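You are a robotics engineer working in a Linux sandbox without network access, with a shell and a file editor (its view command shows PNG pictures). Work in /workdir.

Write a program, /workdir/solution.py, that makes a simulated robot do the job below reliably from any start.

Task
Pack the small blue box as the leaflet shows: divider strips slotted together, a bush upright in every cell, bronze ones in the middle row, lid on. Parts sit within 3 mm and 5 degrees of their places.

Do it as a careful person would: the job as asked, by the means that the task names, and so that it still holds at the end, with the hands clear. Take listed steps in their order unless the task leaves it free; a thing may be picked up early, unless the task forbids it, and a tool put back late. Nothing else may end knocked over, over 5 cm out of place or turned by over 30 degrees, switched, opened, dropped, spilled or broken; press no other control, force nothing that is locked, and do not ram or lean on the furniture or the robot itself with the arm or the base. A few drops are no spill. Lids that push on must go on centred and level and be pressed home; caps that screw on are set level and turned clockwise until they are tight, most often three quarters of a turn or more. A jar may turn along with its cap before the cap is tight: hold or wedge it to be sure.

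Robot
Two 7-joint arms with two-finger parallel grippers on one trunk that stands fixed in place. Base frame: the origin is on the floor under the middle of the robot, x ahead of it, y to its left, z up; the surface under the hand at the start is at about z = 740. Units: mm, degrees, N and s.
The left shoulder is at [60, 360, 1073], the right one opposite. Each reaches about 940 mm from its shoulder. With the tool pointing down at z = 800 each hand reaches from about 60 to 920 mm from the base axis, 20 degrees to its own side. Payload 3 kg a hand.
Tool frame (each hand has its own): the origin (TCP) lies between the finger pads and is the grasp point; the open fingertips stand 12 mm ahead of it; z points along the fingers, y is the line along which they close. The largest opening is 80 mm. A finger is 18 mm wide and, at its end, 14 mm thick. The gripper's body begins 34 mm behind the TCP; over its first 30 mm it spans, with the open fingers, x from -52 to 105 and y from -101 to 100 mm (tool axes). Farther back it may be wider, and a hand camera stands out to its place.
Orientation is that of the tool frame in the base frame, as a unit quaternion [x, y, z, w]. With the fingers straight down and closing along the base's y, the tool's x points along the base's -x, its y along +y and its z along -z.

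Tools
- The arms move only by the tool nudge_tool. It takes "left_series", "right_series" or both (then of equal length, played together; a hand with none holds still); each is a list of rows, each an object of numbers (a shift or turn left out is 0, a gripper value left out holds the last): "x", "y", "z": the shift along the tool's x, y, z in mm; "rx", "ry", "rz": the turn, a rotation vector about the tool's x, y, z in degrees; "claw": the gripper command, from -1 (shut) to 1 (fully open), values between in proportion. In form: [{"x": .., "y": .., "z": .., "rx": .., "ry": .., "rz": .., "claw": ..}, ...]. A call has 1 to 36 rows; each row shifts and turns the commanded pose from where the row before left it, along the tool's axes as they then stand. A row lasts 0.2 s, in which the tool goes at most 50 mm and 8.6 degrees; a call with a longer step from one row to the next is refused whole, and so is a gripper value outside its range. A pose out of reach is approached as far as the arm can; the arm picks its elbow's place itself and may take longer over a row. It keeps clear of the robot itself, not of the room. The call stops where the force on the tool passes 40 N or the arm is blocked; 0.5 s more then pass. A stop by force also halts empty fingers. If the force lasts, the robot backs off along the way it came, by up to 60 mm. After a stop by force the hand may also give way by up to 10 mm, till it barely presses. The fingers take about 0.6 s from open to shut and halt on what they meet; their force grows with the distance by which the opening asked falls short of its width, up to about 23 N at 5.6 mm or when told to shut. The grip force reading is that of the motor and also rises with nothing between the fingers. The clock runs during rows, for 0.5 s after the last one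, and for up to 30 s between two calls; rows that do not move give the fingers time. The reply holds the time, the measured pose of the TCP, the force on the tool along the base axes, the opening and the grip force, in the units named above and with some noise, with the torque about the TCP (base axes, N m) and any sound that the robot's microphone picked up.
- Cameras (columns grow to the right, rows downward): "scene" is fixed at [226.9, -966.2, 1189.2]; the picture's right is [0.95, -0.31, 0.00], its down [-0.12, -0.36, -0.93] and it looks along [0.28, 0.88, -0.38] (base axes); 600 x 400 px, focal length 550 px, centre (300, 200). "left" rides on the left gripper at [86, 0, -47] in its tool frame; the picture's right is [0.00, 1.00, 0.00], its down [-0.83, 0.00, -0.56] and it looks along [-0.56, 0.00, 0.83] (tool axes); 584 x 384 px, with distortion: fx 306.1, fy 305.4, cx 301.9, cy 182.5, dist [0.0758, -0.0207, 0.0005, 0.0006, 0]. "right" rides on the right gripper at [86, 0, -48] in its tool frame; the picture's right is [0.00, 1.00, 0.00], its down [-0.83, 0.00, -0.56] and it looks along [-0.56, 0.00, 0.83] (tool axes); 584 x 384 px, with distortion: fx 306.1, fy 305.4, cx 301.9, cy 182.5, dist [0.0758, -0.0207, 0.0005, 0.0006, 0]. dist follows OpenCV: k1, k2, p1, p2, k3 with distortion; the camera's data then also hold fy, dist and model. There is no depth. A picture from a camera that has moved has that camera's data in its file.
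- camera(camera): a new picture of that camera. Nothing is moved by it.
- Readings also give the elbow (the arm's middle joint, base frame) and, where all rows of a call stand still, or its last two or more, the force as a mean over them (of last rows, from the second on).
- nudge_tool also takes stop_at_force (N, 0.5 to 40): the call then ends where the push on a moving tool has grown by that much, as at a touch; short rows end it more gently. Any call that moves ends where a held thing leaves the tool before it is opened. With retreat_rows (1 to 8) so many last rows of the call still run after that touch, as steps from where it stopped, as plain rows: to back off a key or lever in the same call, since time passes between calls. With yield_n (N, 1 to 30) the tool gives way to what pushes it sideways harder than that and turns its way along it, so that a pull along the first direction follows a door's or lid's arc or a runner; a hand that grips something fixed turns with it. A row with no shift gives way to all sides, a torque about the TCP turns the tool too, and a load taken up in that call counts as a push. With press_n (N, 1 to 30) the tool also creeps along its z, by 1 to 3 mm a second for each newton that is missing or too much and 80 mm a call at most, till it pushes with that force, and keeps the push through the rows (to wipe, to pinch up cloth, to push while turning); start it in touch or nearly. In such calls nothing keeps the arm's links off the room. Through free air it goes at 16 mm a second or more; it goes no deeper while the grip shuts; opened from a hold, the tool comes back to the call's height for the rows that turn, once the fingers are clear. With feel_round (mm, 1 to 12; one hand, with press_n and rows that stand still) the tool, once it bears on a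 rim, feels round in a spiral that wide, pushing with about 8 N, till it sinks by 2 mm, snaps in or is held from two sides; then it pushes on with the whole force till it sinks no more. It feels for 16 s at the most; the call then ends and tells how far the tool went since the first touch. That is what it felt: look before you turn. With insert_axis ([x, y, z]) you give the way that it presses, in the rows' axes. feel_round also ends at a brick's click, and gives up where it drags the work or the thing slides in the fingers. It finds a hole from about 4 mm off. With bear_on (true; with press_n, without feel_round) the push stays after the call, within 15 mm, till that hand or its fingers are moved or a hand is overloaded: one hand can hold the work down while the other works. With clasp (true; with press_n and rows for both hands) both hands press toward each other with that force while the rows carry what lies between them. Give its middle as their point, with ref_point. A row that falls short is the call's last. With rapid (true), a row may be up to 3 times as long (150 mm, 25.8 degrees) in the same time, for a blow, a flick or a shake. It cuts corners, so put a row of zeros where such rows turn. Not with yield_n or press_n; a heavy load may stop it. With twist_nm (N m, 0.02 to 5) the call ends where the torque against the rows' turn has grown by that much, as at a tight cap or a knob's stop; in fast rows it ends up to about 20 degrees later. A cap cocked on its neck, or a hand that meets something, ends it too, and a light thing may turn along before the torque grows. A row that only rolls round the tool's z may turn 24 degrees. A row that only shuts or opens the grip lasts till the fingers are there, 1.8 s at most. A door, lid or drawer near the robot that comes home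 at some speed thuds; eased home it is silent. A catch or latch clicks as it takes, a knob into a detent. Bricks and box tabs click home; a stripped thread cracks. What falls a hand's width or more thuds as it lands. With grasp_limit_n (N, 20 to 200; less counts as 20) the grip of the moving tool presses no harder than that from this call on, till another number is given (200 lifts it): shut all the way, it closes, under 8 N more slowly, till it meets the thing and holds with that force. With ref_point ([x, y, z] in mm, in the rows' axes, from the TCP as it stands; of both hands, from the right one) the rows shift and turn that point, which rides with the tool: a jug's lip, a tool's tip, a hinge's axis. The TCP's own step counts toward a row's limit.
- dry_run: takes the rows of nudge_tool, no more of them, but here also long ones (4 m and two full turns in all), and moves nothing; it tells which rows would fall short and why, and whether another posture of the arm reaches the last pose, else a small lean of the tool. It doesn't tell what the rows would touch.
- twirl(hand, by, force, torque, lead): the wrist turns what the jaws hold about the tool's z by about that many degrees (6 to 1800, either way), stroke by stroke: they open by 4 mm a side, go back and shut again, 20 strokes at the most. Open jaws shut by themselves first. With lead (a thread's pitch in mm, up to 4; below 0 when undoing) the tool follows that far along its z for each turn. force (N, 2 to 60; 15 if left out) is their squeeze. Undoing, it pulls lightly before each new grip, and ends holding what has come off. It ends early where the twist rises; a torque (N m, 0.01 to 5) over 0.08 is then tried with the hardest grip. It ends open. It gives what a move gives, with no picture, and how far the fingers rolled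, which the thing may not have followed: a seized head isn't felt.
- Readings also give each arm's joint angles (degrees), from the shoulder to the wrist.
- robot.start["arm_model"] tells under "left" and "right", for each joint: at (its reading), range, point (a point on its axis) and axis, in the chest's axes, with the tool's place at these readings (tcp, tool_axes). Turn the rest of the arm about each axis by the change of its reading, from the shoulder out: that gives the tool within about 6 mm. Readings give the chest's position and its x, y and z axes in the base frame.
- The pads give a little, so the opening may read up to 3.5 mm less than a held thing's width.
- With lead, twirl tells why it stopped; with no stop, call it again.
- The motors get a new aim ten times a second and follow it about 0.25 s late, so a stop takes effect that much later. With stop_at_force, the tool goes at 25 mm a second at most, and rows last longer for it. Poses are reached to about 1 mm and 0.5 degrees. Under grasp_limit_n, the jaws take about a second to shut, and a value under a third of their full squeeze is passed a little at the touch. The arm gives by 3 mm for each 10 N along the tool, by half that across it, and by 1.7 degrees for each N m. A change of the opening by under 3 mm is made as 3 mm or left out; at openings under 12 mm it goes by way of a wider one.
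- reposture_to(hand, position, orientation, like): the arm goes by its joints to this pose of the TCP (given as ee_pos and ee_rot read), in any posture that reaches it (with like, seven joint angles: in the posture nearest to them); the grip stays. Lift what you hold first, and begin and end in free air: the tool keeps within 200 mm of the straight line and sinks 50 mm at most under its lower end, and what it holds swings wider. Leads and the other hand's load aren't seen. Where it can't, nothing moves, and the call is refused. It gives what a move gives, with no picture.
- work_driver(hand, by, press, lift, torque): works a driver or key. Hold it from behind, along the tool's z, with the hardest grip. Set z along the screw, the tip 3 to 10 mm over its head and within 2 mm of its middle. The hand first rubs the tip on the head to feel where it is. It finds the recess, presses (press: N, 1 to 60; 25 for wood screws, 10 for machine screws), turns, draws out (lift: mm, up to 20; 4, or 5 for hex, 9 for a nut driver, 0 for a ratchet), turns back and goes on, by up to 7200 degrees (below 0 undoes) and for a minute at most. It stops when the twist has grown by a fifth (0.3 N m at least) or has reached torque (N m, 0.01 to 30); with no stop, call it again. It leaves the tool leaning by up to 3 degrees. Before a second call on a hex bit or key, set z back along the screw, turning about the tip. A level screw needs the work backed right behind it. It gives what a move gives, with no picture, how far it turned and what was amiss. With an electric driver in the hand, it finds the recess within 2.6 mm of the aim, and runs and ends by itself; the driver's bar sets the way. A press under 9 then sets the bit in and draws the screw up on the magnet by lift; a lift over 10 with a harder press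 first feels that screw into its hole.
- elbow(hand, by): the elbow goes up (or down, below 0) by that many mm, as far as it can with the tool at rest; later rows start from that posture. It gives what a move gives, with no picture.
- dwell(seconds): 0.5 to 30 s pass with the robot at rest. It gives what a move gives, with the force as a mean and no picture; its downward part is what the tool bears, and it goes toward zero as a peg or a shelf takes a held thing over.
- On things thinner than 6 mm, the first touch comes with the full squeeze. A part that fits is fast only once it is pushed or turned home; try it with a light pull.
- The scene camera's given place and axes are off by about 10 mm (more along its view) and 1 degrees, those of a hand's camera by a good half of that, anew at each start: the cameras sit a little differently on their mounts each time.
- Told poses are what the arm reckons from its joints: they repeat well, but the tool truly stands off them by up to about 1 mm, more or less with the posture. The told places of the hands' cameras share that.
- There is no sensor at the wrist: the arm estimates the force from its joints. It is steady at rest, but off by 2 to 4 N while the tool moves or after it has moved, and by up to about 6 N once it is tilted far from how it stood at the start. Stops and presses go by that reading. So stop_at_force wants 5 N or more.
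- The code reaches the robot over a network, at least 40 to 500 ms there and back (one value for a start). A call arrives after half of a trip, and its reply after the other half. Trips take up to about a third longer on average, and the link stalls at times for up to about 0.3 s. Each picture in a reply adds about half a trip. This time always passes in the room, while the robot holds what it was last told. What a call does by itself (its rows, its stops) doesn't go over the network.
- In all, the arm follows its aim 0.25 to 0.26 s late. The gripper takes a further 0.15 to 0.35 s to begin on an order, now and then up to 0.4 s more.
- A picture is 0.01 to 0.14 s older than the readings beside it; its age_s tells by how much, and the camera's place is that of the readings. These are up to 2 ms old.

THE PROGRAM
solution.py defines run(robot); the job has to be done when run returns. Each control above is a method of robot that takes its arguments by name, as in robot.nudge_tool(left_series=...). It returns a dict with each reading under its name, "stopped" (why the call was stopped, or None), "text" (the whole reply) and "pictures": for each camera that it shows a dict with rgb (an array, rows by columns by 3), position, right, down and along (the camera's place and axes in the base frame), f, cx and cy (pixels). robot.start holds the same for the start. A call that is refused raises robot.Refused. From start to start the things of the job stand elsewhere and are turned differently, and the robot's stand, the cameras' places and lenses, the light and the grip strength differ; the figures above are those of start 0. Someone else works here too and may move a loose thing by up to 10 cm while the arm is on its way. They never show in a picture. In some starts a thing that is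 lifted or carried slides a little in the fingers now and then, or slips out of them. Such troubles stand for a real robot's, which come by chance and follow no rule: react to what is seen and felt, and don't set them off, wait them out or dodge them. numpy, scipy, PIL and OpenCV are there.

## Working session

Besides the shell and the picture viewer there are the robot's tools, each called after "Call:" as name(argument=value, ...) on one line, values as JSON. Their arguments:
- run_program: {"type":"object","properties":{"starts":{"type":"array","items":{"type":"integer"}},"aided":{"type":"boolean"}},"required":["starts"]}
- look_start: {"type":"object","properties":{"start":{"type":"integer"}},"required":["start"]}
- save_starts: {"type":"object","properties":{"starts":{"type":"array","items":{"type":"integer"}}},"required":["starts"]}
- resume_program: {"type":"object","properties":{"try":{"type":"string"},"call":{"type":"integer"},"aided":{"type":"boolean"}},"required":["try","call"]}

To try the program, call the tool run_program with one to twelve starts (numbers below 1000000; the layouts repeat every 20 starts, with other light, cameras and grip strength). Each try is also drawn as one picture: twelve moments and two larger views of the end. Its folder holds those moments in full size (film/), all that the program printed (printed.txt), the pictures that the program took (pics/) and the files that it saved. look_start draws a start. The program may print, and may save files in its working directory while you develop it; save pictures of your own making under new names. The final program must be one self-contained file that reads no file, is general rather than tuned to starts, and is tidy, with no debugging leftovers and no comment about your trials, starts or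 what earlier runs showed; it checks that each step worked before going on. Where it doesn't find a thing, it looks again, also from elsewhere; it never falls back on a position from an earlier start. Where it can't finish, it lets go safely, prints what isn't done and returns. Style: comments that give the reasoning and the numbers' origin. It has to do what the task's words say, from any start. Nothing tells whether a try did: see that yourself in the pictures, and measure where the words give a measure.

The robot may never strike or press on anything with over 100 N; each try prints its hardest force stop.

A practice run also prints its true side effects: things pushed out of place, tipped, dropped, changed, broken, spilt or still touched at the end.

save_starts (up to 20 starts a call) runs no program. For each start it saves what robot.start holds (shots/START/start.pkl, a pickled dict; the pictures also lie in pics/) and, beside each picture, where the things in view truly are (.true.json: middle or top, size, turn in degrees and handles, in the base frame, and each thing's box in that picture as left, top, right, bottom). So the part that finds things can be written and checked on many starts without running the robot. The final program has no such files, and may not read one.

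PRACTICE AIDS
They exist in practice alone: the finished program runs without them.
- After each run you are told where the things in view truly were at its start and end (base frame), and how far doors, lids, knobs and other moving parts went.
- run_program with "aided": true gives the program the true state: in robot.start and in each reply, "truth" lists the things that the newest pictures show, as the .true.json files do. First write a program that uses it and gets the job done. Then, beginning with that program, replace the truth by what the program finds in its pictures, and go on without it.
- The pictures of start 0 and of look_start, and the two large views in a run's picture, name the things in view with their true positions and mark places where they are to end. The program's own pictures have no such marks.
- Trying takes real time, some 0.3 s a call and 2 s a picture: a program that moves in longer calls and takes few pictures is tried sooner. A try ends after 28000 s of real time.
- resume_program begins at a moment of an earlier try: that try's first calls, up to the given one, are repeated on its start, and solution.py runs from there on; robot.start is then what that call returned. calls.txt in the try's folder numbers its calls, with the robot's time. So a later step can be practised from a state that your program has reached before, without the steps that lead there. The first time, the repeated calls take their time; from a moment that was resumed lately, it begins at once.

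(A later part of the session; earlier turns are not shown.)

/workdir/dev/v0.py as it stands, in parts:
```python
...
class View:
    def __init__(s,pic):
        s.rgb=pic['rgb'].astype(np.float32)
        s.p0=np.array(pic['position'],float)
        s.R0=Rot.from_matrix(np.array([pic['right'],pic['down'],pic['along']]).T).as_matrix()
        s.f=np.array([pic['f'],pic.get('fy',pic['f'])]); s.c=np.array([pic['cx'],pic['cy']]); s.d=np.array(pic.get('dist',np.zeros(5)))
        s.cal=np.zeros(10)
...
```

View /tmp/a.png

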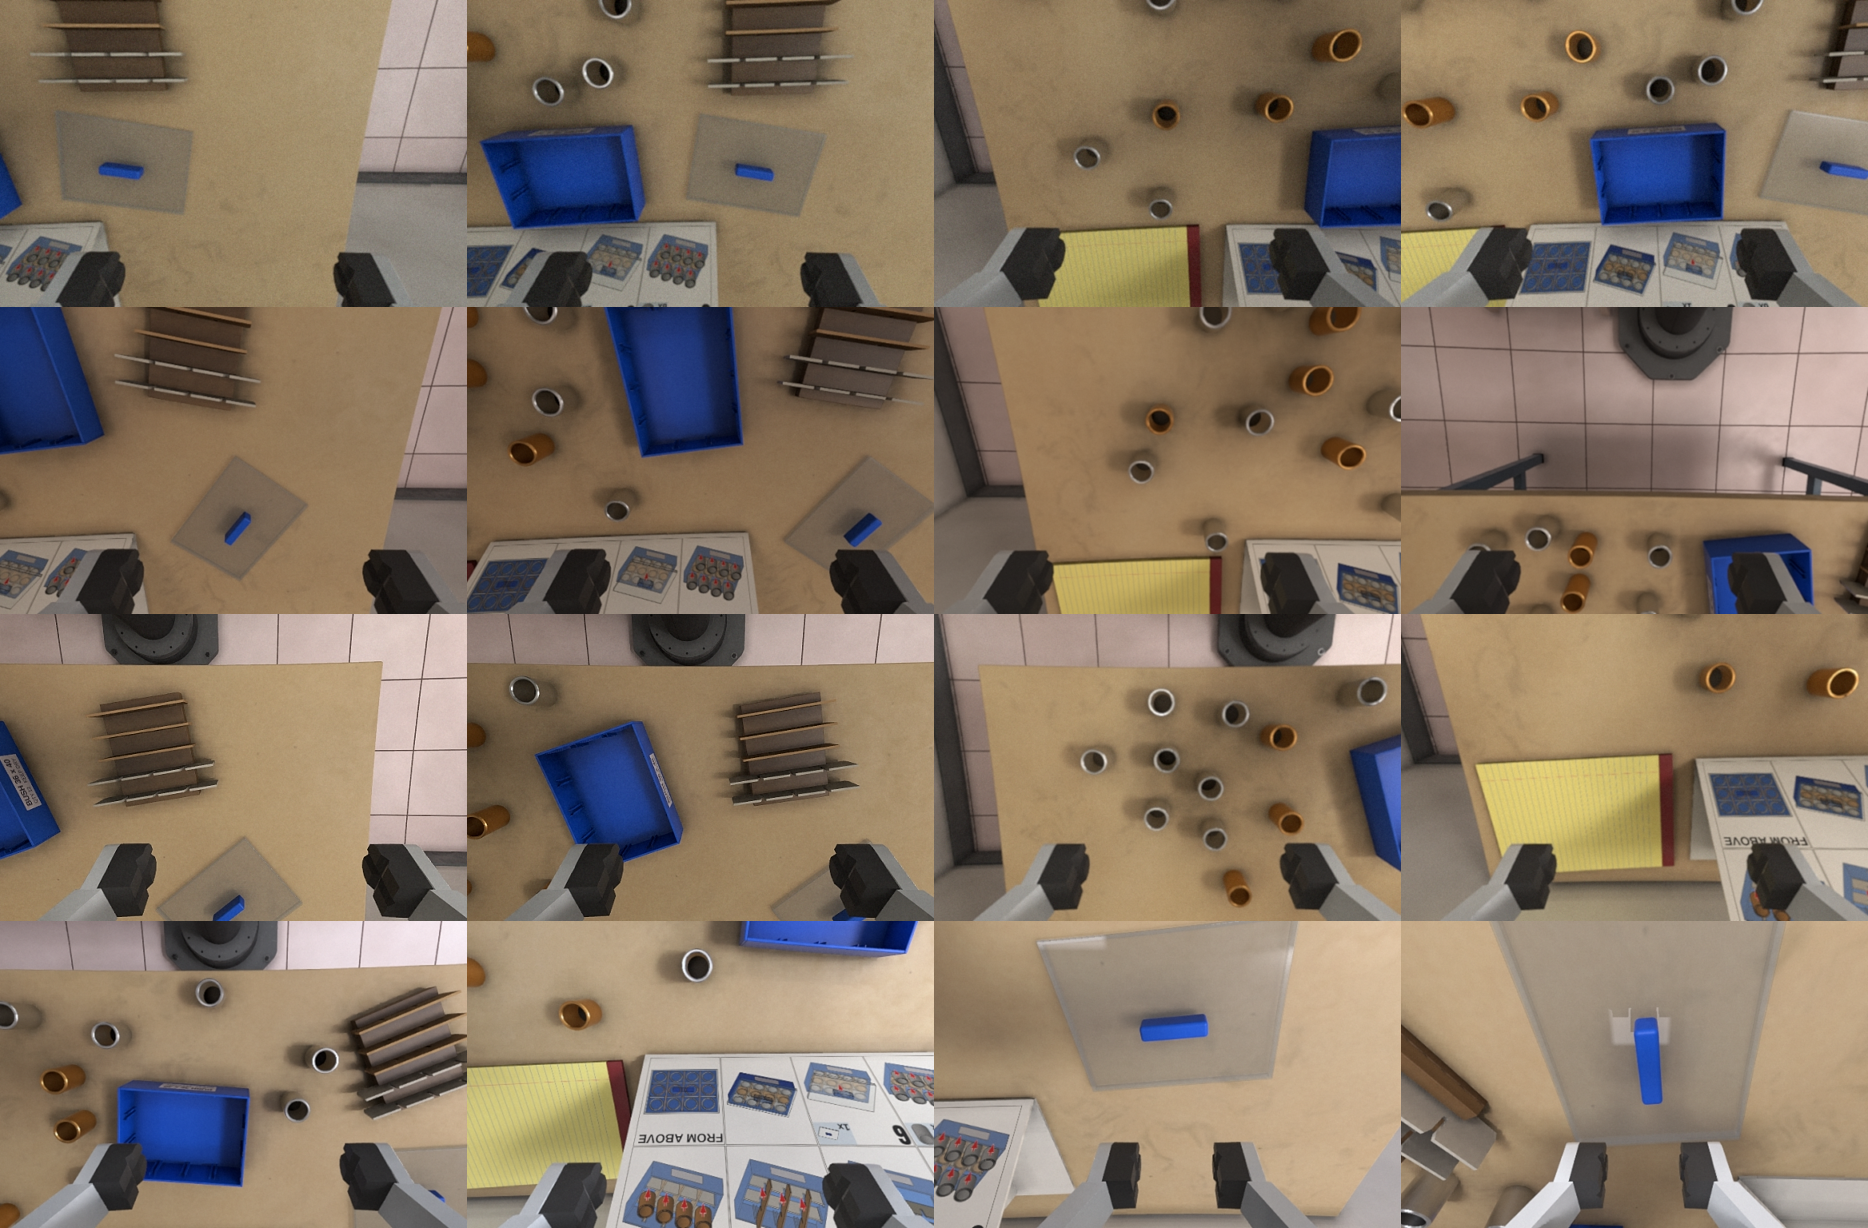

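```bash
cd /workdir; cat > dev/p1.py <<'EOF'
"""Pack the small blue box: two long strips, three short strips, four bronze bushes in the
middle row, eight steel bushes, lid (the leaflet's order).

The left hand sets the strips and the lid, the right hand the bushes. Everything is found with
the hand cameras, which are first calibrated on the box. Units: mm, degrees, N; base frame.
"""
import cv2
import numpy as np
from scipy.ndimage import gaussian_filter1d, map_coordinates, maximum_filter
from scipy.optimize import least_squares
from scipy.spatial.transform import Rotation

# Sizes of the parts, measured in calibrated pictures.
TABLE = 740.0                             # bench top, from the task; refined per arm
BOX = np.array([178.5, 134.5, 46.6])      # outside; the box's own x runs along its long side
WALL = 2.8
FLOOR = 3.5                               # the box's floor above the bench
PITCH = 44.0                              # from cell to cell and from strip to strip
STRIP_LENGTH = {"long": 171.6, "short": 127.6}
STRIP_HEIGHT, STRIP_THICK = 32.0, 3.0
SLOT_MOUTH = 3.8                          # half the width of a slot at its chamfered mouth
RACK_TOP = 38.0                           # top edge of a strip that stands in the rack
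RACK_PITCH = 30.0
BUSH_OUT, BUSH_IN, BUSH_HEIGHT = 18.0, 14.0, 40.0
LID = np.array([186.0, 142.0])
HANDLE = np.array([44.0, 12.0, 16.0])
LID_TOP = 7.0                             # the plate's top above the lower edge of its skirt

UP = np.array([0.0, 0.0, 1.0])


class GiveUp(Exception):
    """The job can't be finished."""


# ---------------------------------------------------------------------------- geometry

def turn(axis, degrees):
    return Rotation.from_euler(axis, degrees, degrees=True).as_matrix()


def rotvec(degrees):
    return Rotation.from_rotvec(degrees, degrees=True).as_matrix()


def as_rotvec(matrix):
    return Rotation.from_matrix(matrix).as_rotvec(degrees=True)


def heading(degrees):
    return np.array([np.cos(np.radians(degrees)), np.sin(np.radians(degrees)), 0.0])


def bearing(vector):
    return np.degrees(np.arctan2(vector[1], vector[0]))


def wrap(angle, period=360.0):
    return (angle + period / 2) % period - period / 2


def at(point, z):
    return np.array([point[0], point[1], z], float)


def apart(a, b):
    return float(np.hypot(a[0] - b[0], a[1] - b[1]))


class Pose:
    """A frame: origin p and axes R (columns)."""

    def __init__(self, p, R):
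        self.p, self.R = np.array(p, float), np.array(R, float)

    @staticmethod
    def flat(x, y, z, yaw):
        return Pose([x, y, z], turn("z", yaw))

    @property
    def yaw(self):
        return bearing(self.R[:, 0])

    def __call__(self, points):
        return np.asarray(points, float) @ self.R.T + self.p

    def __mul__(self, other):
        return Pose(self(other.p), self.R @ other.R)

    def inverse(self):
        return Pose(-self.p @ self.R, self.R.T)

    def local(self, points):
        return (np.asarray(points, float) - self.p) @ self.R

    def raised(self, by):
        return Pose(self.p + by * UP, self.R)

    def nudged(self, six):
        """Shifted and turned in its own axes by x, y, z, rx, ry, rz."""
        return self * Pose(six[:3], rotvec(six[3:6]))


def tool_pose(point, yaw, pitch=0.0):
    """Fingers down. The camera looks toward the yaw; the pitch tips its view downward."""
    return Pose(point, turn("z", yaw) @ turn("y", pitch + 180.0))


def tool_yaw(pose):
    return bearing(pose.R[:, 1]) - 90.0


# ---------------------------------------------------------------------------- pictures

class View:
    """One picture of a hand camera, corrected by that arm's latest calibration."""

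    def __init__(self, picture, arm):
        self.arm = arm
        self.rgb = picture["rgb"].astype(np.float32)
        axes = np.array([picture["right"], picture["down"], picture["along"]]).T
        self.told = Pose(picture["position"], Rotation.from_matrix(axes).as_matrix())
        self.f = np.array([picture["f"], picture.get("fy", picture["f"])])
        # The centre is told from the picture's corner; array indices count pixel middles.
        self.centre = np.array([picture["cx"], picture["cy"]]) - 0.5
        self.dist = np.array(picture.get("dist", np.zeros(5)), float)
        self.opening = arm.opening
        self.size = self.rgb.shape[1::-1]

    @property
    def camera(self):
        return self.told * self.arm.camera_error

    @property
    def tool(self):
        return self.told * self.arm.mount.inverse()

    def project(self, points):
        q = self.camera.local(points)
        depth = np.maximum(q[..., 2], 1.0)
        x, y = q[..., 0] / depth, q[..., 1] / depth
        k1, k2, p1, p2, k3 = self.dist
        r2 = np.minimum(x * x + y * y, 2.0)   # the polynomial folds back outside the picture
        gain = 1 + r2 * (k1 + r2 * (k2 + r2 * k3))
        u = x * gain + 2 * p1 * x * y + p2 * (r2 + 2 * x * x)
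        v = y * gain + p1 * (r2 + 2 * y * y) + 2 * p2 * x * y
        return np.stack([u, v], -1) * self.f + self.centre

    def outline(self, points, margin=0):
        """Mask of the pixels that a convex body covers."""
        mask = np.zeros(self.rgb.shape[:2], np.uint8)
        pixels = np.clip(self.project(points), -3000, 3000).astype(np.float32)
        cv2.fillConvexPoly(mask, np.round(cv2.convexHull(pixels)).astype(np.int32), 1)
        return cv2.dilate(mask, np.ones((2 * margin + 1,) * 2, np.uint8)) > 0

    def clear(self, bodies=()):
        """Mask of the pixels hidden neither by the fingers nor by the given bodies."""
        hidden = np.zeros(self.rgb.shape[:2], bool)
        for side in (-1, 1):
            for section in (((13, 14), (-9, 16)), ((-8, 16), (-34, 34))):    # (z, thickness)
                corners = [[x, side * (self.opening / 2 + y), z] for z, thick in section
                           for x in (-10, 10) for y in (-1, thick)]
                hidden |= self.outline(self.tool(corners), 3)
        for body in bodies:
            hidden |= self.outline(body, 4)
        return ~hidden

    def sample(self, image, pixels, outside=np.nan):
        where = [pixels[..., 1], pixels[..., 0]]
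        if image.ndim == 2:
            return map_coordinates(image, where, output=np.float32, order=1, cval=outside)
        return np.stack([self.sample(image[..., c], pixels, outside) for c in range(3)], -1)

    def sees(self, points, clear=None):
        clear = self.clear() if clear is None else clear
        return self.sample(clear.astype(np.float32), self.project(points), 0.0) > 0.99

    def rectified(self, points):
        """The picture laid on a grid of points, and where on the grid it shows something."""
        pixels = self.project(points).astype(np.float32)
        image = cv2.remap(self.rgb, pixels, None, cv2.INTER_LINEAR,
                          borderMode=cv2.BORDER_REPLICATE)
        return image, cv2.remap(self.clear().astype(np.float32), pixels, None,
                                cv2.INTER_LINEAR) > 0.99


class Grid:
    """A level raster; rows run along the base's x and columns along its y."""

    def __init__(self, low, high, step):
        self.low, self.step = np.array(low[:2], float), step
        xs, ys = (np.arange(low[i], high[i], step) for i in (0, 1))
        self.xy = np.stack(np.meshgrid(xs, ys, indexing="ij"), -1)
        self.shape = self.xy.shape[:2]

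    def points(self, z):
        return np.dstack([self.xy, np.full(self.shape, z)])

    def share(self, views, z, test):
        """For each cell, the share of the views in which test(colour) holds, and their count."""
        hits, count = np.zeros(self.shape), np.zeros(self.shape)
        for view in views:
            image, seen = view.rectified(self.points(z))
            hits += test(image) & seen
            count += seen
        return hits / np.maximum(count, 1), count

    def blobs(self, mask):
        """Area, middle, long side, short side and yaw of each blob, the largest first."""
        count, labels, stats, _ = cv2.connectedComponentsWithStats(mask.astype(np.uint8))
        found = []
        for k in range(1, count):
            area = stats[k, cv2.CC_STAT_AREA] * self.step ** 2
            if area > 100:
                middle, (a, b), yaw = cv2.minAreaRect(self.xy[labels == k].astype(np.float32))
                found.append((area, np.array(middle), max(a, b) + self.step,
                              min(a, b) + self.step, yaw if a > b else yaw + 90))
        return sorted(found, key=lambda blob: -blob[0])


# All of the bench that the hands can work on.
BENCH = Grid((230, -680), (1030, 560), 2.0)


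def warmth(rgb):
    """Red against blue, whatever the brightness: -1 is pure blue, 0 grey, 1 pure orange."""
    return (rgb[..., 0] - rgb[..., 2]) / (rgb[..., 0] + rgb[..., 2] + 8.0)


def is_blue(rgb):
    return warmth(rgb) < -0.35


# ---------------------------------------------------------------------------- edge fitting

class Edges:
    """Points on a model's edges, each with the edge's direction and a way out of the face."""

    def __init__(self, points, along, outward):
        self.points = np.array(points, float).reshape(-1, 3)
        self.along = np.broadcast_to(np.array(along, float), self.points.shape)
        self.outward = np.broadcast_to(np.array(outward, float), self.points.shape)

    @staticmethod
    def line(a, b, outward, step):
        a, b = np.array(a, float), np.array(b, float)
        length = np.linalg.norm(b - a)
        return Edges(np.linspace(a, b, max(3, int(length / step))), (b - a) / length, outward)

    @staticmethod
    def circle(radius, z, sign, count=72):
        rays = np.array([heading(a) for a in np.arange(count) * 360.0 / count])
        return Edges(rays * radius + z * UP, np.cross(UP, rays), sign * rays)

    @staticmethod
    def join(parts):
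        return Edges(*(np.vstack([getattr(part, name) for part in parts])
                       for name in ("points", "along", "outward")))


def block_outline(size, eye, base=0.0, trim=3.0, step=2.5):
    """The edges of a block that make its outline as seen from eye (in the block's frame)."""
    half = size / 2
    middle = (base + half[2]) * UP
    eye, parts = eye - middle, []
    for axis in range(3):
        i, j = (k for k in range(3) if k != axis)
        for si in (-1, 1):
            for sj in (-1, 1):
                if (si * eye[i] > half[i]) != (sj * eye[j] > half[j]):
                    out = si * np.eye(3)[i] + sj * np.eye(3)[j]
                    run = np.eye(3)[axis] * (half[axis] - trim)
                    parts.append(Edges.line(middle + out * half - run, middle + out * half + run,
                                            out, step))
    return Edges.join(parts)


def blue_border(steps, inside, outside):
    """How strongly a colour step leads from a blue thing to something that isn't blue."""
    return (steps[..., 0] - steps[..., 2]) * (warmth(inside) < -0.3) * (warmth(outside) > -0.12)


def darker_outside(steps, inside, outside):
    return -steps.mean(-1)


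def any_border(steps, inside, outside):
    return np.sqrt((steps ** 2).mean(-1))


def search_edges(view, clear, pose, edges, contrast, reach):
    """Look across each model edge, reach pixels to either side, for the real one.

    Returns the visible model points, the pixels found, the edges' normals in the picture and
    the strength of each find.
    """
    pixels = view.project(pose(edges.points))
    tangent = view.project(pose(edges.points + 0.2 * edges.along)) - pixels
    normal = tangent[:, ::-1] * [1, -1] / (np.linalg.norm(tangent, axis=1)[:, None] + 1e-9)
    out = view.project(pose(edges.points + 0.2 * edges.outward)) - pixels
    normal *= np.where((out * normal).sum(1) < 0, -1, 1)[:, None]
    offsets = np.arange(-reach - 4, reach + 4.1, 0.5)
    track = pixels[:, None] + offsets[:, None] * normal[:, None]
    free = view.sample(clear.astype(np.float32), track, 0.0) > 0.99
    visible = free[:, np.abs(offsets) <= 4].all(1)
    colours = view.sample(view.rgb, track[visible], 0.0)
    free = free[visible, :-8] & free[visible, 8:]
    offsets = offsets[4:-4]
    # A step is taken over 2 pixels, the colours on its two sides 2 pixels away from it.
    response = free * np.maximum(contrast(colours[:, 6:-2] - colours[:, 2:-6],
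                                          colours[:, :-8], colours[:, 8:]), 0)
    nearness = np.exp(-0.5 * (offsets / reach) ** 2) * (np.abs(offsets) <= reach)
    peaks = response >= maximum_filter(response, (1, 5))
    window = (response * peaks * nearness).argmax(1).clip(3, len(offsets) - 4)[:, None]
    window = window + np.arange(-3, 4)
    around = np.take_along_axis(response, window, 1)
    strength = around[:, 3]
    weight = np.maximum(around - 0.5 * strength[:, None], 0) + 1e-9
    shift = (weight * offsets[window]).sum(1) / weight.sum(1)
    found = pixels[visible] + shift[:, None] * normal[visible]
    return edges.points[visible], found, normal[visible], strength


class Fit:
    """Moves a model until its edges lie on those in the pictures.

    place(x, view) gives the model's pose for the parameters x, and edges(eye) its edges as
    seen from a point in its own frame. spread says how far each parameter may plausibly be
    from its first value. Afterwards share is the part of the visible edge points that lie
    within a pixel of the model, and doubt is each parameter's standard error.
    """

    def __init__(self, views, place, edges, contrast, first, spread, reaches,
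                 hidden=(), least=6.0):
        first, spread = np.array(first, float), np.array(spread, float)
        clear = [view.clear(hidden) for view in views]
        self.x, self.share, self.count, self.doubt = first, 0.0, 0, spread
        for reach in reaches:
            finds, visible = [], 0
            for view, mask in zip(views, clear):
                pose = place(self.x, view)
                points, pixels, normal, strength = search_edges(
                    view, mask, pose, edges(pose.local(view.camera.p)), contrast, reach)
                good = strength > least
                visible += len(good)
                finds.append((view, points[good], pixels[good], normal[good]))

            def misfit(x):
                return np.concatenate([((view.project(place(x, view)(points)) - pixels)
                                        * normal).sum(1) for view, points, pixels, normal in finds])

            # Cauchy weights, renewed a few times, let stray finds fade out.
            scale = max(0.4, reach / 6)
            for _ in range(4):
                error = misfit(self.x)
                slope = np.array([misfit(self.x + 0.01 * e) - error
                                  for e in np.eye(len(first))]).T / 0.01
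                weight = 1 / (1 + (error / scale) ** 2)
                normal_matrix = (slope.T * weight) @ slope + np.diag(spread ** -2)
                pull = slope.T @ (weight * error) + (self.x - first) / spread ** 2
                self.x = self.x - np.linalg.solve(normal_matrix, pull)
            self.count = int((np.abs(misfit(self.x)) < 1.0).sum())
            self.share = self.count / max(visible, 1)
            self.doubt = np.sqrt(np.diag(np.linalg.inv(normal_matrix)))
EOF
cat > dev/off.py <<'EOF'
import sys,pickle,json,time
sys.path.insert(0,'dev')
exec(open('dev/p1.py').read())
import os
if os.path.exists('dev/p2.py'): exec(open('dev/p2.py').read())
np.set_printoptions(precision=2,suppress=True,linewidth=170)
class FA:
    def __init__(s,name,start):
        s.name=name; s.opening=80.; s.camera_error=Pose(np.zeros(3),np.eye(3)); s.table=740.
        v=View(start['pictures'][name],s)
        s.mount=Pose(start[name+'_ee_pos'],Rotation.from_quat(start[name+'_ee_rot']).as_matrix()).inverse()*v.told
def load(run,s):
    st=pickle.load(open(f'shots/{s}/start.pkl','rb')); A={h:FA(h,st) for h in('left','right')}
    V={}
    for n,h,r in pickle.load(open(f'runs/{run}_start{s}/log.pkl','rb')):
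        A[h].opening={'rack':14,'lid0':30,'lid1':30}.get(n,80); V[n]=View(r['pictures'][h],A[h])
    return A,V,json.load(open(f'shots/{s}/pics/000_scene.true.json'))['things']
EOF
cat > dev/p2.py <<'EOF'


# ---------------------------------------------------------------------------- the box

def box_edges(eye):
    return block_outline(BOX, eye)


def spot_box(views):
    """Rough middle and yaw of the box: the one large blue patch, or None."""
    blue, _ = BENCH.share(views, TABLE + 30, is_blue)
    for _, middle, length, width, yaw in BENCH.blobs(blue > 0.6):
        if 150 < length < 235 and 110 < width < 190:
            return Pose.flat(*middle, TABLE, yaw)
    return None


def fit_box(views, guess, reaches=(12, 5, 2.5), hidden=()):
    """The box's pose from its outline, or None where the pictures don't fix it."""
    z = views[0].arm.table
    fit = Fit(views, lambda x, view: Pose.flat(x[0], x[1], z, x[2]), box_edges, blue_border,
              [*guess.p[:2], guess.yaw], [20, 20, 20], reaches, hidden, least=12)
    if fit.share < 0.45 or fit.count < 40 or fit.doubt.max() > 0.4:
        return None
    return Pose.flat(fit.x[0], fit.x[1], z, fit.x[2])


def calibrate(arm, views, guess):
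    """Find how the camera truly sits on its hand, and the bench's height for this arm.

    The box stands still while the hand turns and tips, so only the right correction makes all
    its outlines agree. Returns the box's pose, or None where they don't agree.
    """
    def place(x, view):
        arm.camera_error = Pose(x[4:7], rotvec(x[7:10]))
        return Pose.flat(*x[:4])

    before = arm.camera_error
    # The mount is off by some 6 mm and 0.6 degrees (the task). Hundreds of edge points share
    # each picture's pose error, so the spreads are narrowed to keep their say.
    fit = Fit(views, place, box_edges, blue_border, [*guess.p[:2], TABLE, guess.yaw] + [0] * 6,
              [20, 20, 0.2, 20, 3, 3, 3, 0.5, 0.5, 0.5], (30, 20, 12, 6, 3, 2.5), least=12)
    if fit.share < 0.6:
        arm.camera_error = before
        return None
    arm.table = fit.x[2]
    return place(fit.x, None)
EOF
cat > dev/t1.py <<'EOF'
exec(open('dev/off.py').read())
_F=Fit
class Fit(_F):
    def __init__(s,*a,**k):
        global LAST; _F.__init__(s,*a,**k); LAST=s
for s in (0,1,3,5,8,10):
    A,V,T=load('004',s); t=time.time()
    g=spot_box([v for k,v in V.items() if k[0]=='s']); print(s,'spot',g.p,round(g.yaw,1),'true',T[0]['centre'],T[0]['yaw'],round(time.time()-t,2))
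    for h in 'LR':
        a=A[{'L':'left','R':'right'}[h]]; vs=[v for k,v in V.items() if k[:2] in('c'+h,'s'+h)]; t=time.time()
        b=calibrate(a,vs,g); print('  ',h,LAST.x,round(LAST.share,2),LAST.count,round(time.time()-t,2))
        o=[]
        for v in vs:
            f=fit_box([v],b)
            if f: o.append('(%.1f %.1f %.2f|%.2f)'%(*(f.p-b.p)[:2],f.yaw-b.yaw,LAST.share))
        print('      ',*o)
EOF
python3 dev/t1.py
```

```text
0 spot [540.  21. 740.] 90.0 true [541.0, 18.0, 763.0] -89.0 0.15
   L [540.14  16.9  739.95  90.83   3.31   0.58  -1.02  -0.22   0.44  -0.82] 0.74 1039 0.22
       (-2.9 0.4 0.02|0.90) (-0.0 0.5 -0.06|0.60) (-0.0 0.1 0.02|1.00) (0.2 -0.1 0.08|0.73) (-0.0 -0.2 -0.04|1.00) (0.0 0.5 -0.04|1.00)
   R [540.32  17.61 740.26  90.7   -2.75   0.07  -0.09  -0.36   0.63  -0.11] 0.74 950 0.2
       (-1.5 -0.3 -0.19|0.79) (-0.0 -0.0 0.00|1.00) (0.4 0.0 0.03|0.79) (-0.1 0.0 -0.04|1.00) (0.1 -0.0 -0.06|1.00)
1 spot [504.32 -62.98 740.  ] 25.0 true [507.0, -63.0, 763.0] 24.0 0.09
   L [505.96 -63.27 739.66  23.89   0.74   3.99  -0.66   0.02   0.05  -0.37] 0.9 1095 0.21
       (0.1 -0.2 0.06|1.00) (-0.2 0.1 -0.13|1.00) (0.1 -0.1 0.07|1.00) (-0.1 0.3 0.06|0.83) (0.1 -0.0 0.06|1.00) (-0.1 0.0 -0.03|0.87)
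   R [507.3  -62.91 740.1   23.96  -5.79   1.63 -11.38  -0.29  -0.45  -0.28] 0.75 1056 0.21
       (-0.4 0.3 0.36|0.71) (-1.3 3.5 0.10|0.82) (-0.2 -0.1 -0.08|0.73) (-0.0 0.0 -0.01|0.72) (0.4 0.2 -0.01|0.82) (0.1 -0.1 0.04|1.00) (-0.1 0.2 0.02|0.64)
3 spot [ 798.23 -110.06  740.  ] 94.3 true [790.0, -103.0, 763.0] -86.0 0.08
   L [ 791.27 -106.58  739.99   94.13   -0.47   -5.27    3.88   -0.13    0.23   -0.29] 0.83 457 0.12
       (0.4 0.1 -0.22|0.71) (-0.0 0.0 0.01|0.94)
   R [ 790.12 -103.13  740.16   94.12    2.69    3.      2.4     0.45    0.11   -0.34] 0.81 875 0.18
       (-0.8 0.3 0.34|0.71) (0.2 -0.3 -0.11|0.67) (-0.1 0.0 -0.01|1.00) (0.2 0.1 0.05|0.75) (0.0 -0.1 0.01|1.00)
5 spot [643.87  54.56 740.  ] 7.5 true [647.0, 52.0, 763.0] 7.0 0.1
   L [646.59  52.93 740.55   7.38  -3.92   0.22   8.37  -0.16  -0.09   0.08] 0.95 1268 0.22
       (-0.2 -0.2 0.04|1.00) (0.1 0.3 0.04|1.00) (0.3 0.2 0.19|1.00) (0.1 -0.1 -0.05|1.00) (0.6 0.1 -0.06|0.94) (-0.1 0.2 0.01|1.00) (-0.0 -0.2 0.03|1.00)
   R [647.22  54.41 739.98   6.74   8.43  -5.51   1.09  -0.03  -0.05  -0.19] 0.54 519 0.17Traceback (most recent call last):
  File "/workdir/dev/t1.py", line 14, in <module>
    f=fit_box([v],b)
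  File "<string>", line 22, in fit_box
AttributeError: 'NoneType' object has no attribute 'p'
```

```bash
cd /workdir; cat >> dev/off.py <<'EOF'
def overlay(v,pose,edges,contrast,reach=2.5,hidden=(),s=2,im=None,least=6):
    if im is None: im=cv2.resize(v.rgb.astype(np.uint8)[:,:,::-1],None,fx=s,fy=s,interpolation=cv2.INTER_CUBIC)
    P,u,n,st=search_edges(v,v.clear(hidden),pose,edges(pose.local(v.camera.p)),contrast,reach)
    q=v.project(pose(P)); e=((u-q)*n).sum(1)
    for a,ee,nn,k in zip(q,e,n,st):
        a=(a+.5)*s-.5
        if k<=least: cv2.circle(im,tuple(np.round(a).astype(int)),1,(0,0,255),-1)
        else: cv2.line(im,tuple(np.round(a).astype(int)),tuple(np.round(a+nn*ee*10).astype(int)),(0,255,0) if abs(ee)<1 else (0,255,255),1)
    return im
EOF
cat > dev/t2.py <<'EOF'
exec(open('dev/off.py').read())
ims=[]
for s,h,ks in ((0,'L',['cL1','sL2']),(1,'R',['cR0','cR3']),(5,'R',['cR0','cR1'])):
    A,V,T=load('004',s)
    g=spot_box([v for k,v in V.items() if k[0]=='s'])
    a=A[{'L':'left','R':'right'}[h]]; vs=[v for k,v in V.items() if k[:2] in('c'+h,'s'+h)]
    b=calibrate(a,vs,g) or g
    ims.append(np.hstack([overlay(V[k],b,box_edges,blue_border,s=1.5,least=12) for k in ks]))
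cv2.imwrite('/tmp/a.png',np.vstack(ims))
EOF
python3 dev/t2.py
```

```text
(no output)
```

View /tmp/a.png

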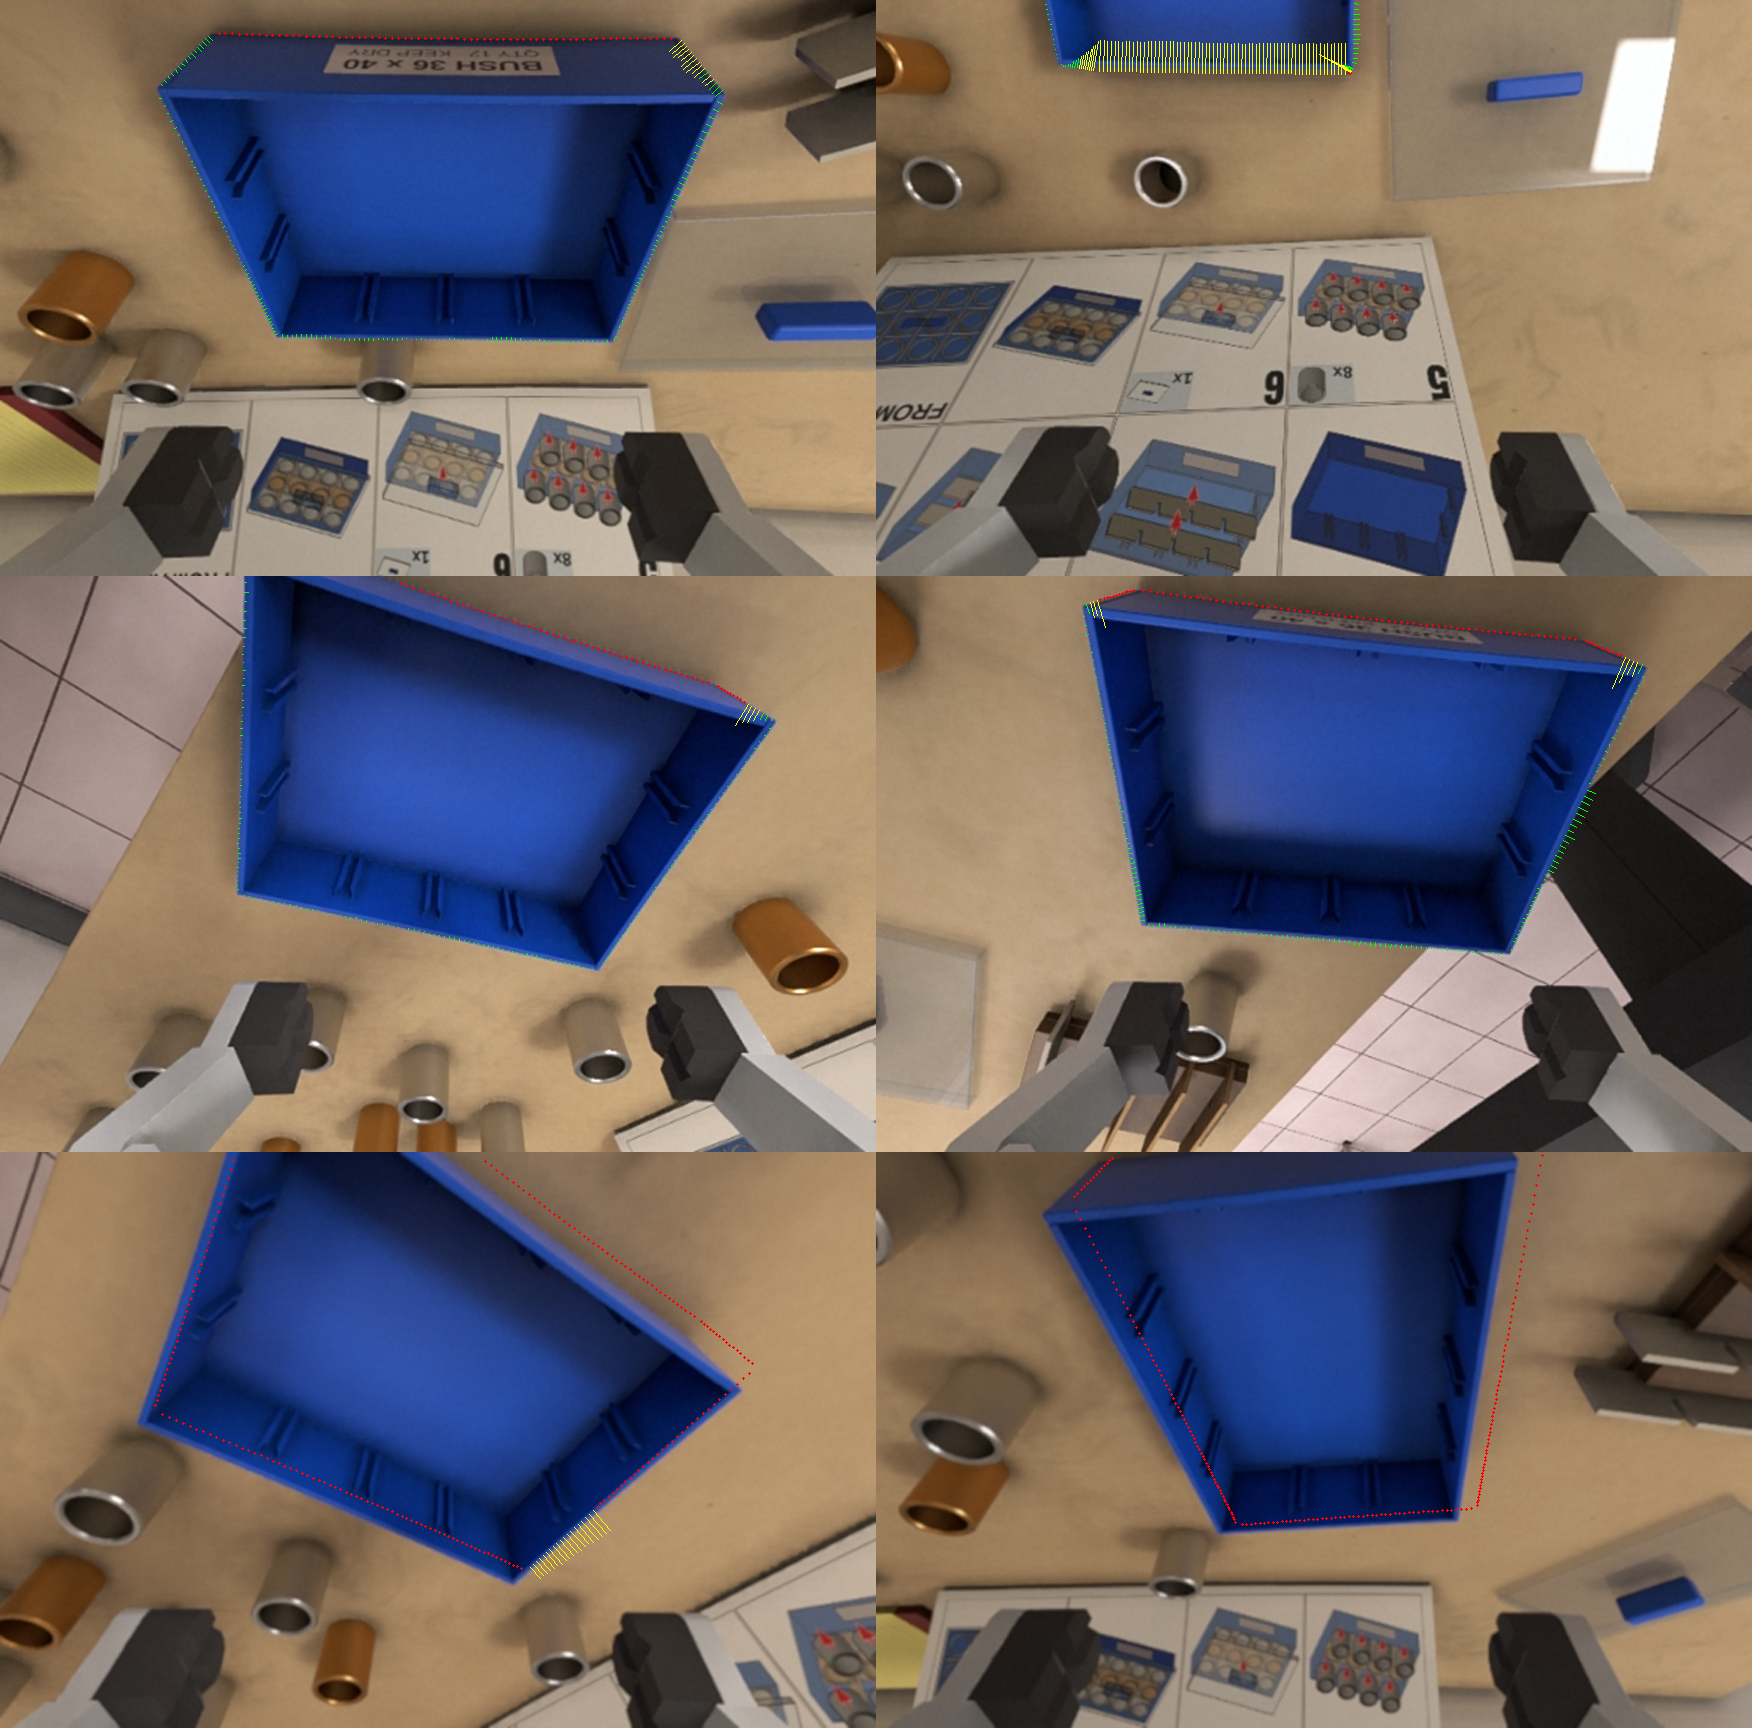

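```bash
cd /workdir; python3 - <<'EOF'
s=open('dev/p1.py').read()
s=s.replace('''    """The edges of a block that make its outline as seen from eye (in the block's frame)."""
    half = size / 2
    middle = (base + half[2]) * UP
    eye, parts = eye - middle, []
''','''    """The edges of a block that make its outline as seen from eye (in the block's frame).

    A glossy face seen at under 15 degrees mirrors the bench, so it doesn't count as seen.
    """
    half = size / 2
    middle = (base + half[2]) * UP
    eye, parts = eye - middle, []
    grazing = half + 0.26 * abs(eye[2]) * np.array([1, 1, 0])
''')
s=s.replace("if (si * eye[i] > half[i]) != (sj * eye[j] > half[j]):","if (si * eye[i] > grazing[i]) != (sj * eye[j] > grazing[j]):")
s=s.replace('''    return (steps[..., 0] - steps[..., 2]) * (warmth(inside) < -0.3) * (warmth(outside) > -0.12)''',
'''    within, beyond = inside[..., 2] - inside[..., 0], outside[..., 2] - outside[..., 0]
    return (steps[..., 0] - steps[..., 2]) * (within > 5) * (beyond < 0.6 * within)''')
open('dev/p1.py','w').write(s)
EOF
python3 dev/t1.py; cat > dev/t3.py <<'EOF'
exec(open('dev/off.py').read())
ims=[]
for s in (0,1,3,5,8,10):
    A,V,T=load('004',s)
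    g=spot_box([v for k,v in V.items() if k[0]=='s'])
    for h in 'LR':
        a=A[{'L':'left','R':'right'}[h]]; calibrate(a,[v for k,v in V.items() if k[:2] in('c'+h,'s'+h)],g)
    acc=np.zeros(BENCH.shape+(3,)); n=np.zeros(BENCH.shape)
    for k,v in V.items():
        if k[0]=='s':
            im,seen=v.rectified(BENCH.points(740.)); acc+=im*seen[...,None]; n+=seen
    ims.append((acc/np.maximum(n,1)[...,None]).astype(np.uint8)[:,:,::-1])
    if s==0: print(A['left'].mount.p,A['left'].mount.R,A['right'].mount.p)
cv2.imwrite('/tmp/a.png',np.vstack([np.hstack(ims[:3]),np.hstack(ims[3:])]))
EOF
python3 dev/t3.py
```

```text
0 spot [540.  21. 740.] 90.0 true [541.0, 18.0, 763.0] -89.0 0.14
   L [540.13  16.92 739.9   90.8    3.49   0.77  -0.96  -0.15   0.39  -0.79] 0.93 1280 0.23
       (-0.3 -0.6 -0.34|0.72) (0.3 0.3 -0.02|1.00) (-0.3 0.3 -0.08|0.85) (-0.0 0.1 0.02|1.00) (0.0 -0.1 0.04|1.00) (-0.0 -0.1 -0.06|1.00) (0.0 0.5 -0.04|1.00)
   R [540.36  17.62 740.36  90.86  -2.83   0.6   -0.15  -0.22   0.68  -0.28] 0.96 1218 0.23
       (0.5 -0.3 -0.17|1.00) (-0.4 -0.3 -0.16|0.80) (-0.0 0.0 0.01|1.00) (0.1 -0.0 0.04|1.00) (-0.2 0.0 -0.01|1.00) (0.1 0.0 -0.07|1.00)
1 spot [504.32 -62.98 740.  ] 25.0 true [507.0, -63.0, 763.0] 24.0 0.1
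   L [505.99 -63.19 739.85  23.9    0.81   4.06  -0.83   0.04   0.02  -0.37] 0.99 1207 0.23
       (0.2 -0.3 0.12|1.00) (0.2 -0.2 0.05|1.00) (-0.3 0.1 -0.06|1.00) (0.1 -0.2 0.07|1.00) (-0.0 0.3 0.03|1.00) (0.0 -0.1 0.05|1.00) (-0.1 0.0 0.01|0.99)
   R [507.31 -62.83 740.31  23.95  -6.36   1.68 -11.51  -0.3   -0.31  -0.22] 0.97 1270 0.23
       (-0.0 -0.1 -0.01|1.00) (0.6 -0.3 0.03|1.00) (-0.5 -0.1 -0.03|1.00) (-0.1 0.1 0.04|0.87) (0.1 0.1 0.03|1.00) (0.1 -0.1 0.00|1.00) (-0.1 -0.0 -0.01|1.00)
3 spot [ 798.23 -110.06  740.  ] 94.3 true [790.0, -103.0, 763.0] -86.0 0.09
   L [ 789.39 -106.36  740.08   94.2    -0.58   -6.18    2.71   -0.08    0.3    -0.31] 0.97 533 0.13
       (0.0 0.1 0.09|0.92) (0.0 -0.0 -0.00|1.00)
   R [ 790.06 -103.08  740.13   94.1     2.61    2.87    2.5     0.42    0.14   -0.29] 0.95 1026 0.2
       (-0.3 0.0 0.06|0.83) (0.2 -0.3 -0.12|0.88) (-0.1 -0.0 -0.01|1.00) (0.0 0.2 0.04|1.00) (0.0 -0.1 0.01|1.00)
5 spot [643.87  54.56 740.  ] 7.5 true [647.0, 52.0, 763.0] 7.0 0.11
   L [646.63  53.14 740.42   7.36  -3.69  -0.07   8.65  -0.21  -0.11   0.07] 0.99 1323 0.23
       (-0.0 -0.1 0.04|1.00) (0.2 0.3 0.05|1.00) (-0.2 0.1 0.16|1.00) (-0.1 -0.1 -0.05|1.00) (0.4 -0.0 -0.07|1.00) (-0.0 0.1 0.03|1.00) (-0.0 -0.0 -0.02|1.00)
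   R [647.79  52.37 740.21   7.51   5.37  -3.21   3.19  -0.05   0.38  -0.87] 0.95 866 0.18
       (-0.2 0.1 -0.05|0.84) (-0.0 -0.1 -0.07|0.96) (-0.0 0.0 -0.01|0.99) (0.2 -0.0 -0.03|1.00) (-0.0 -0.0 -0.02|1.00)
8 spot [531.67   8.7  740.  ] 86.7 true [531.0, 2.0, 763.0] -95.0 0.08
   L [530.83   2.89 740.46  85.17   0.75   3.24  -3.18  -0.04  -0.56   0.47] 0.97 1324 0.23
       (-0.7 -0.7 -0.45|1.00) (0.4 0.4 0.02|0.92) (-0.1 0.3 0.08|0.86) (-0.1 -0.2 0.04|1.00) (0.2 0.2 0.03|1.00) (-0.2 -0.3 0.04|1.00) (0.0 0.1 0.05|1.00)
   R [532.02   2.7  740.17  85.28  -4.35  -0.22   7.39  -0.07   0.84  -0.43] 0.98 1202 0.22
       (0.6 -0.4 -0.08|1.00) (-0.8 -0.4 0.09|0.99) (0.0 0.1 -0.01|1.00) (-0.0 -0.0 0.03|1.00) (0.0 -0.2 -0.01|1.00) (-0.1 0.0 -0.02|1.00)
10 spot [482.91 -46.44 740.  ] 19.0 true [482.0, -50.0, 763.0] -161.0 0.09
   L [481.53 -51.14 740.09  18.96  -6.29   2.45   2.63   0.18  -0.2    0.23] 0.99 1214 0.22
       (0.2 -0.1 0.06|1.00) (-0.2 0.1 0.01|1.00) (0.1 -0.1 0.02|1.00) (-0.0 0.1 0.02|1.00) (0.1 0.0 0.02|1.00) (-0.1 -0.0 0.04|1.00)
   R [480.41 -49.62 740.18  19.    -4.12  -0.29  -4.74  -0.14   0.25   0.12] 0.98 1229 0.23
       (0.1 0.3 -0.04|1.00) (-0.4 -0.4 0.05|1.00) (-0.1 0.3 0.04|0.99) (0.1 -0.0 0.01|1.00) (0.1 -0.1 -0.02|1.00) (-0.1 -0.0 -0.02|1.00)
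[ 85.8  -1.  -47.4] [[-0.   -0.83 -0.56]
 [ 1.    0.   -0.  ]
 [ 0.   -0.56  0.83]] [ 85.9   0.5 -47.8]
```

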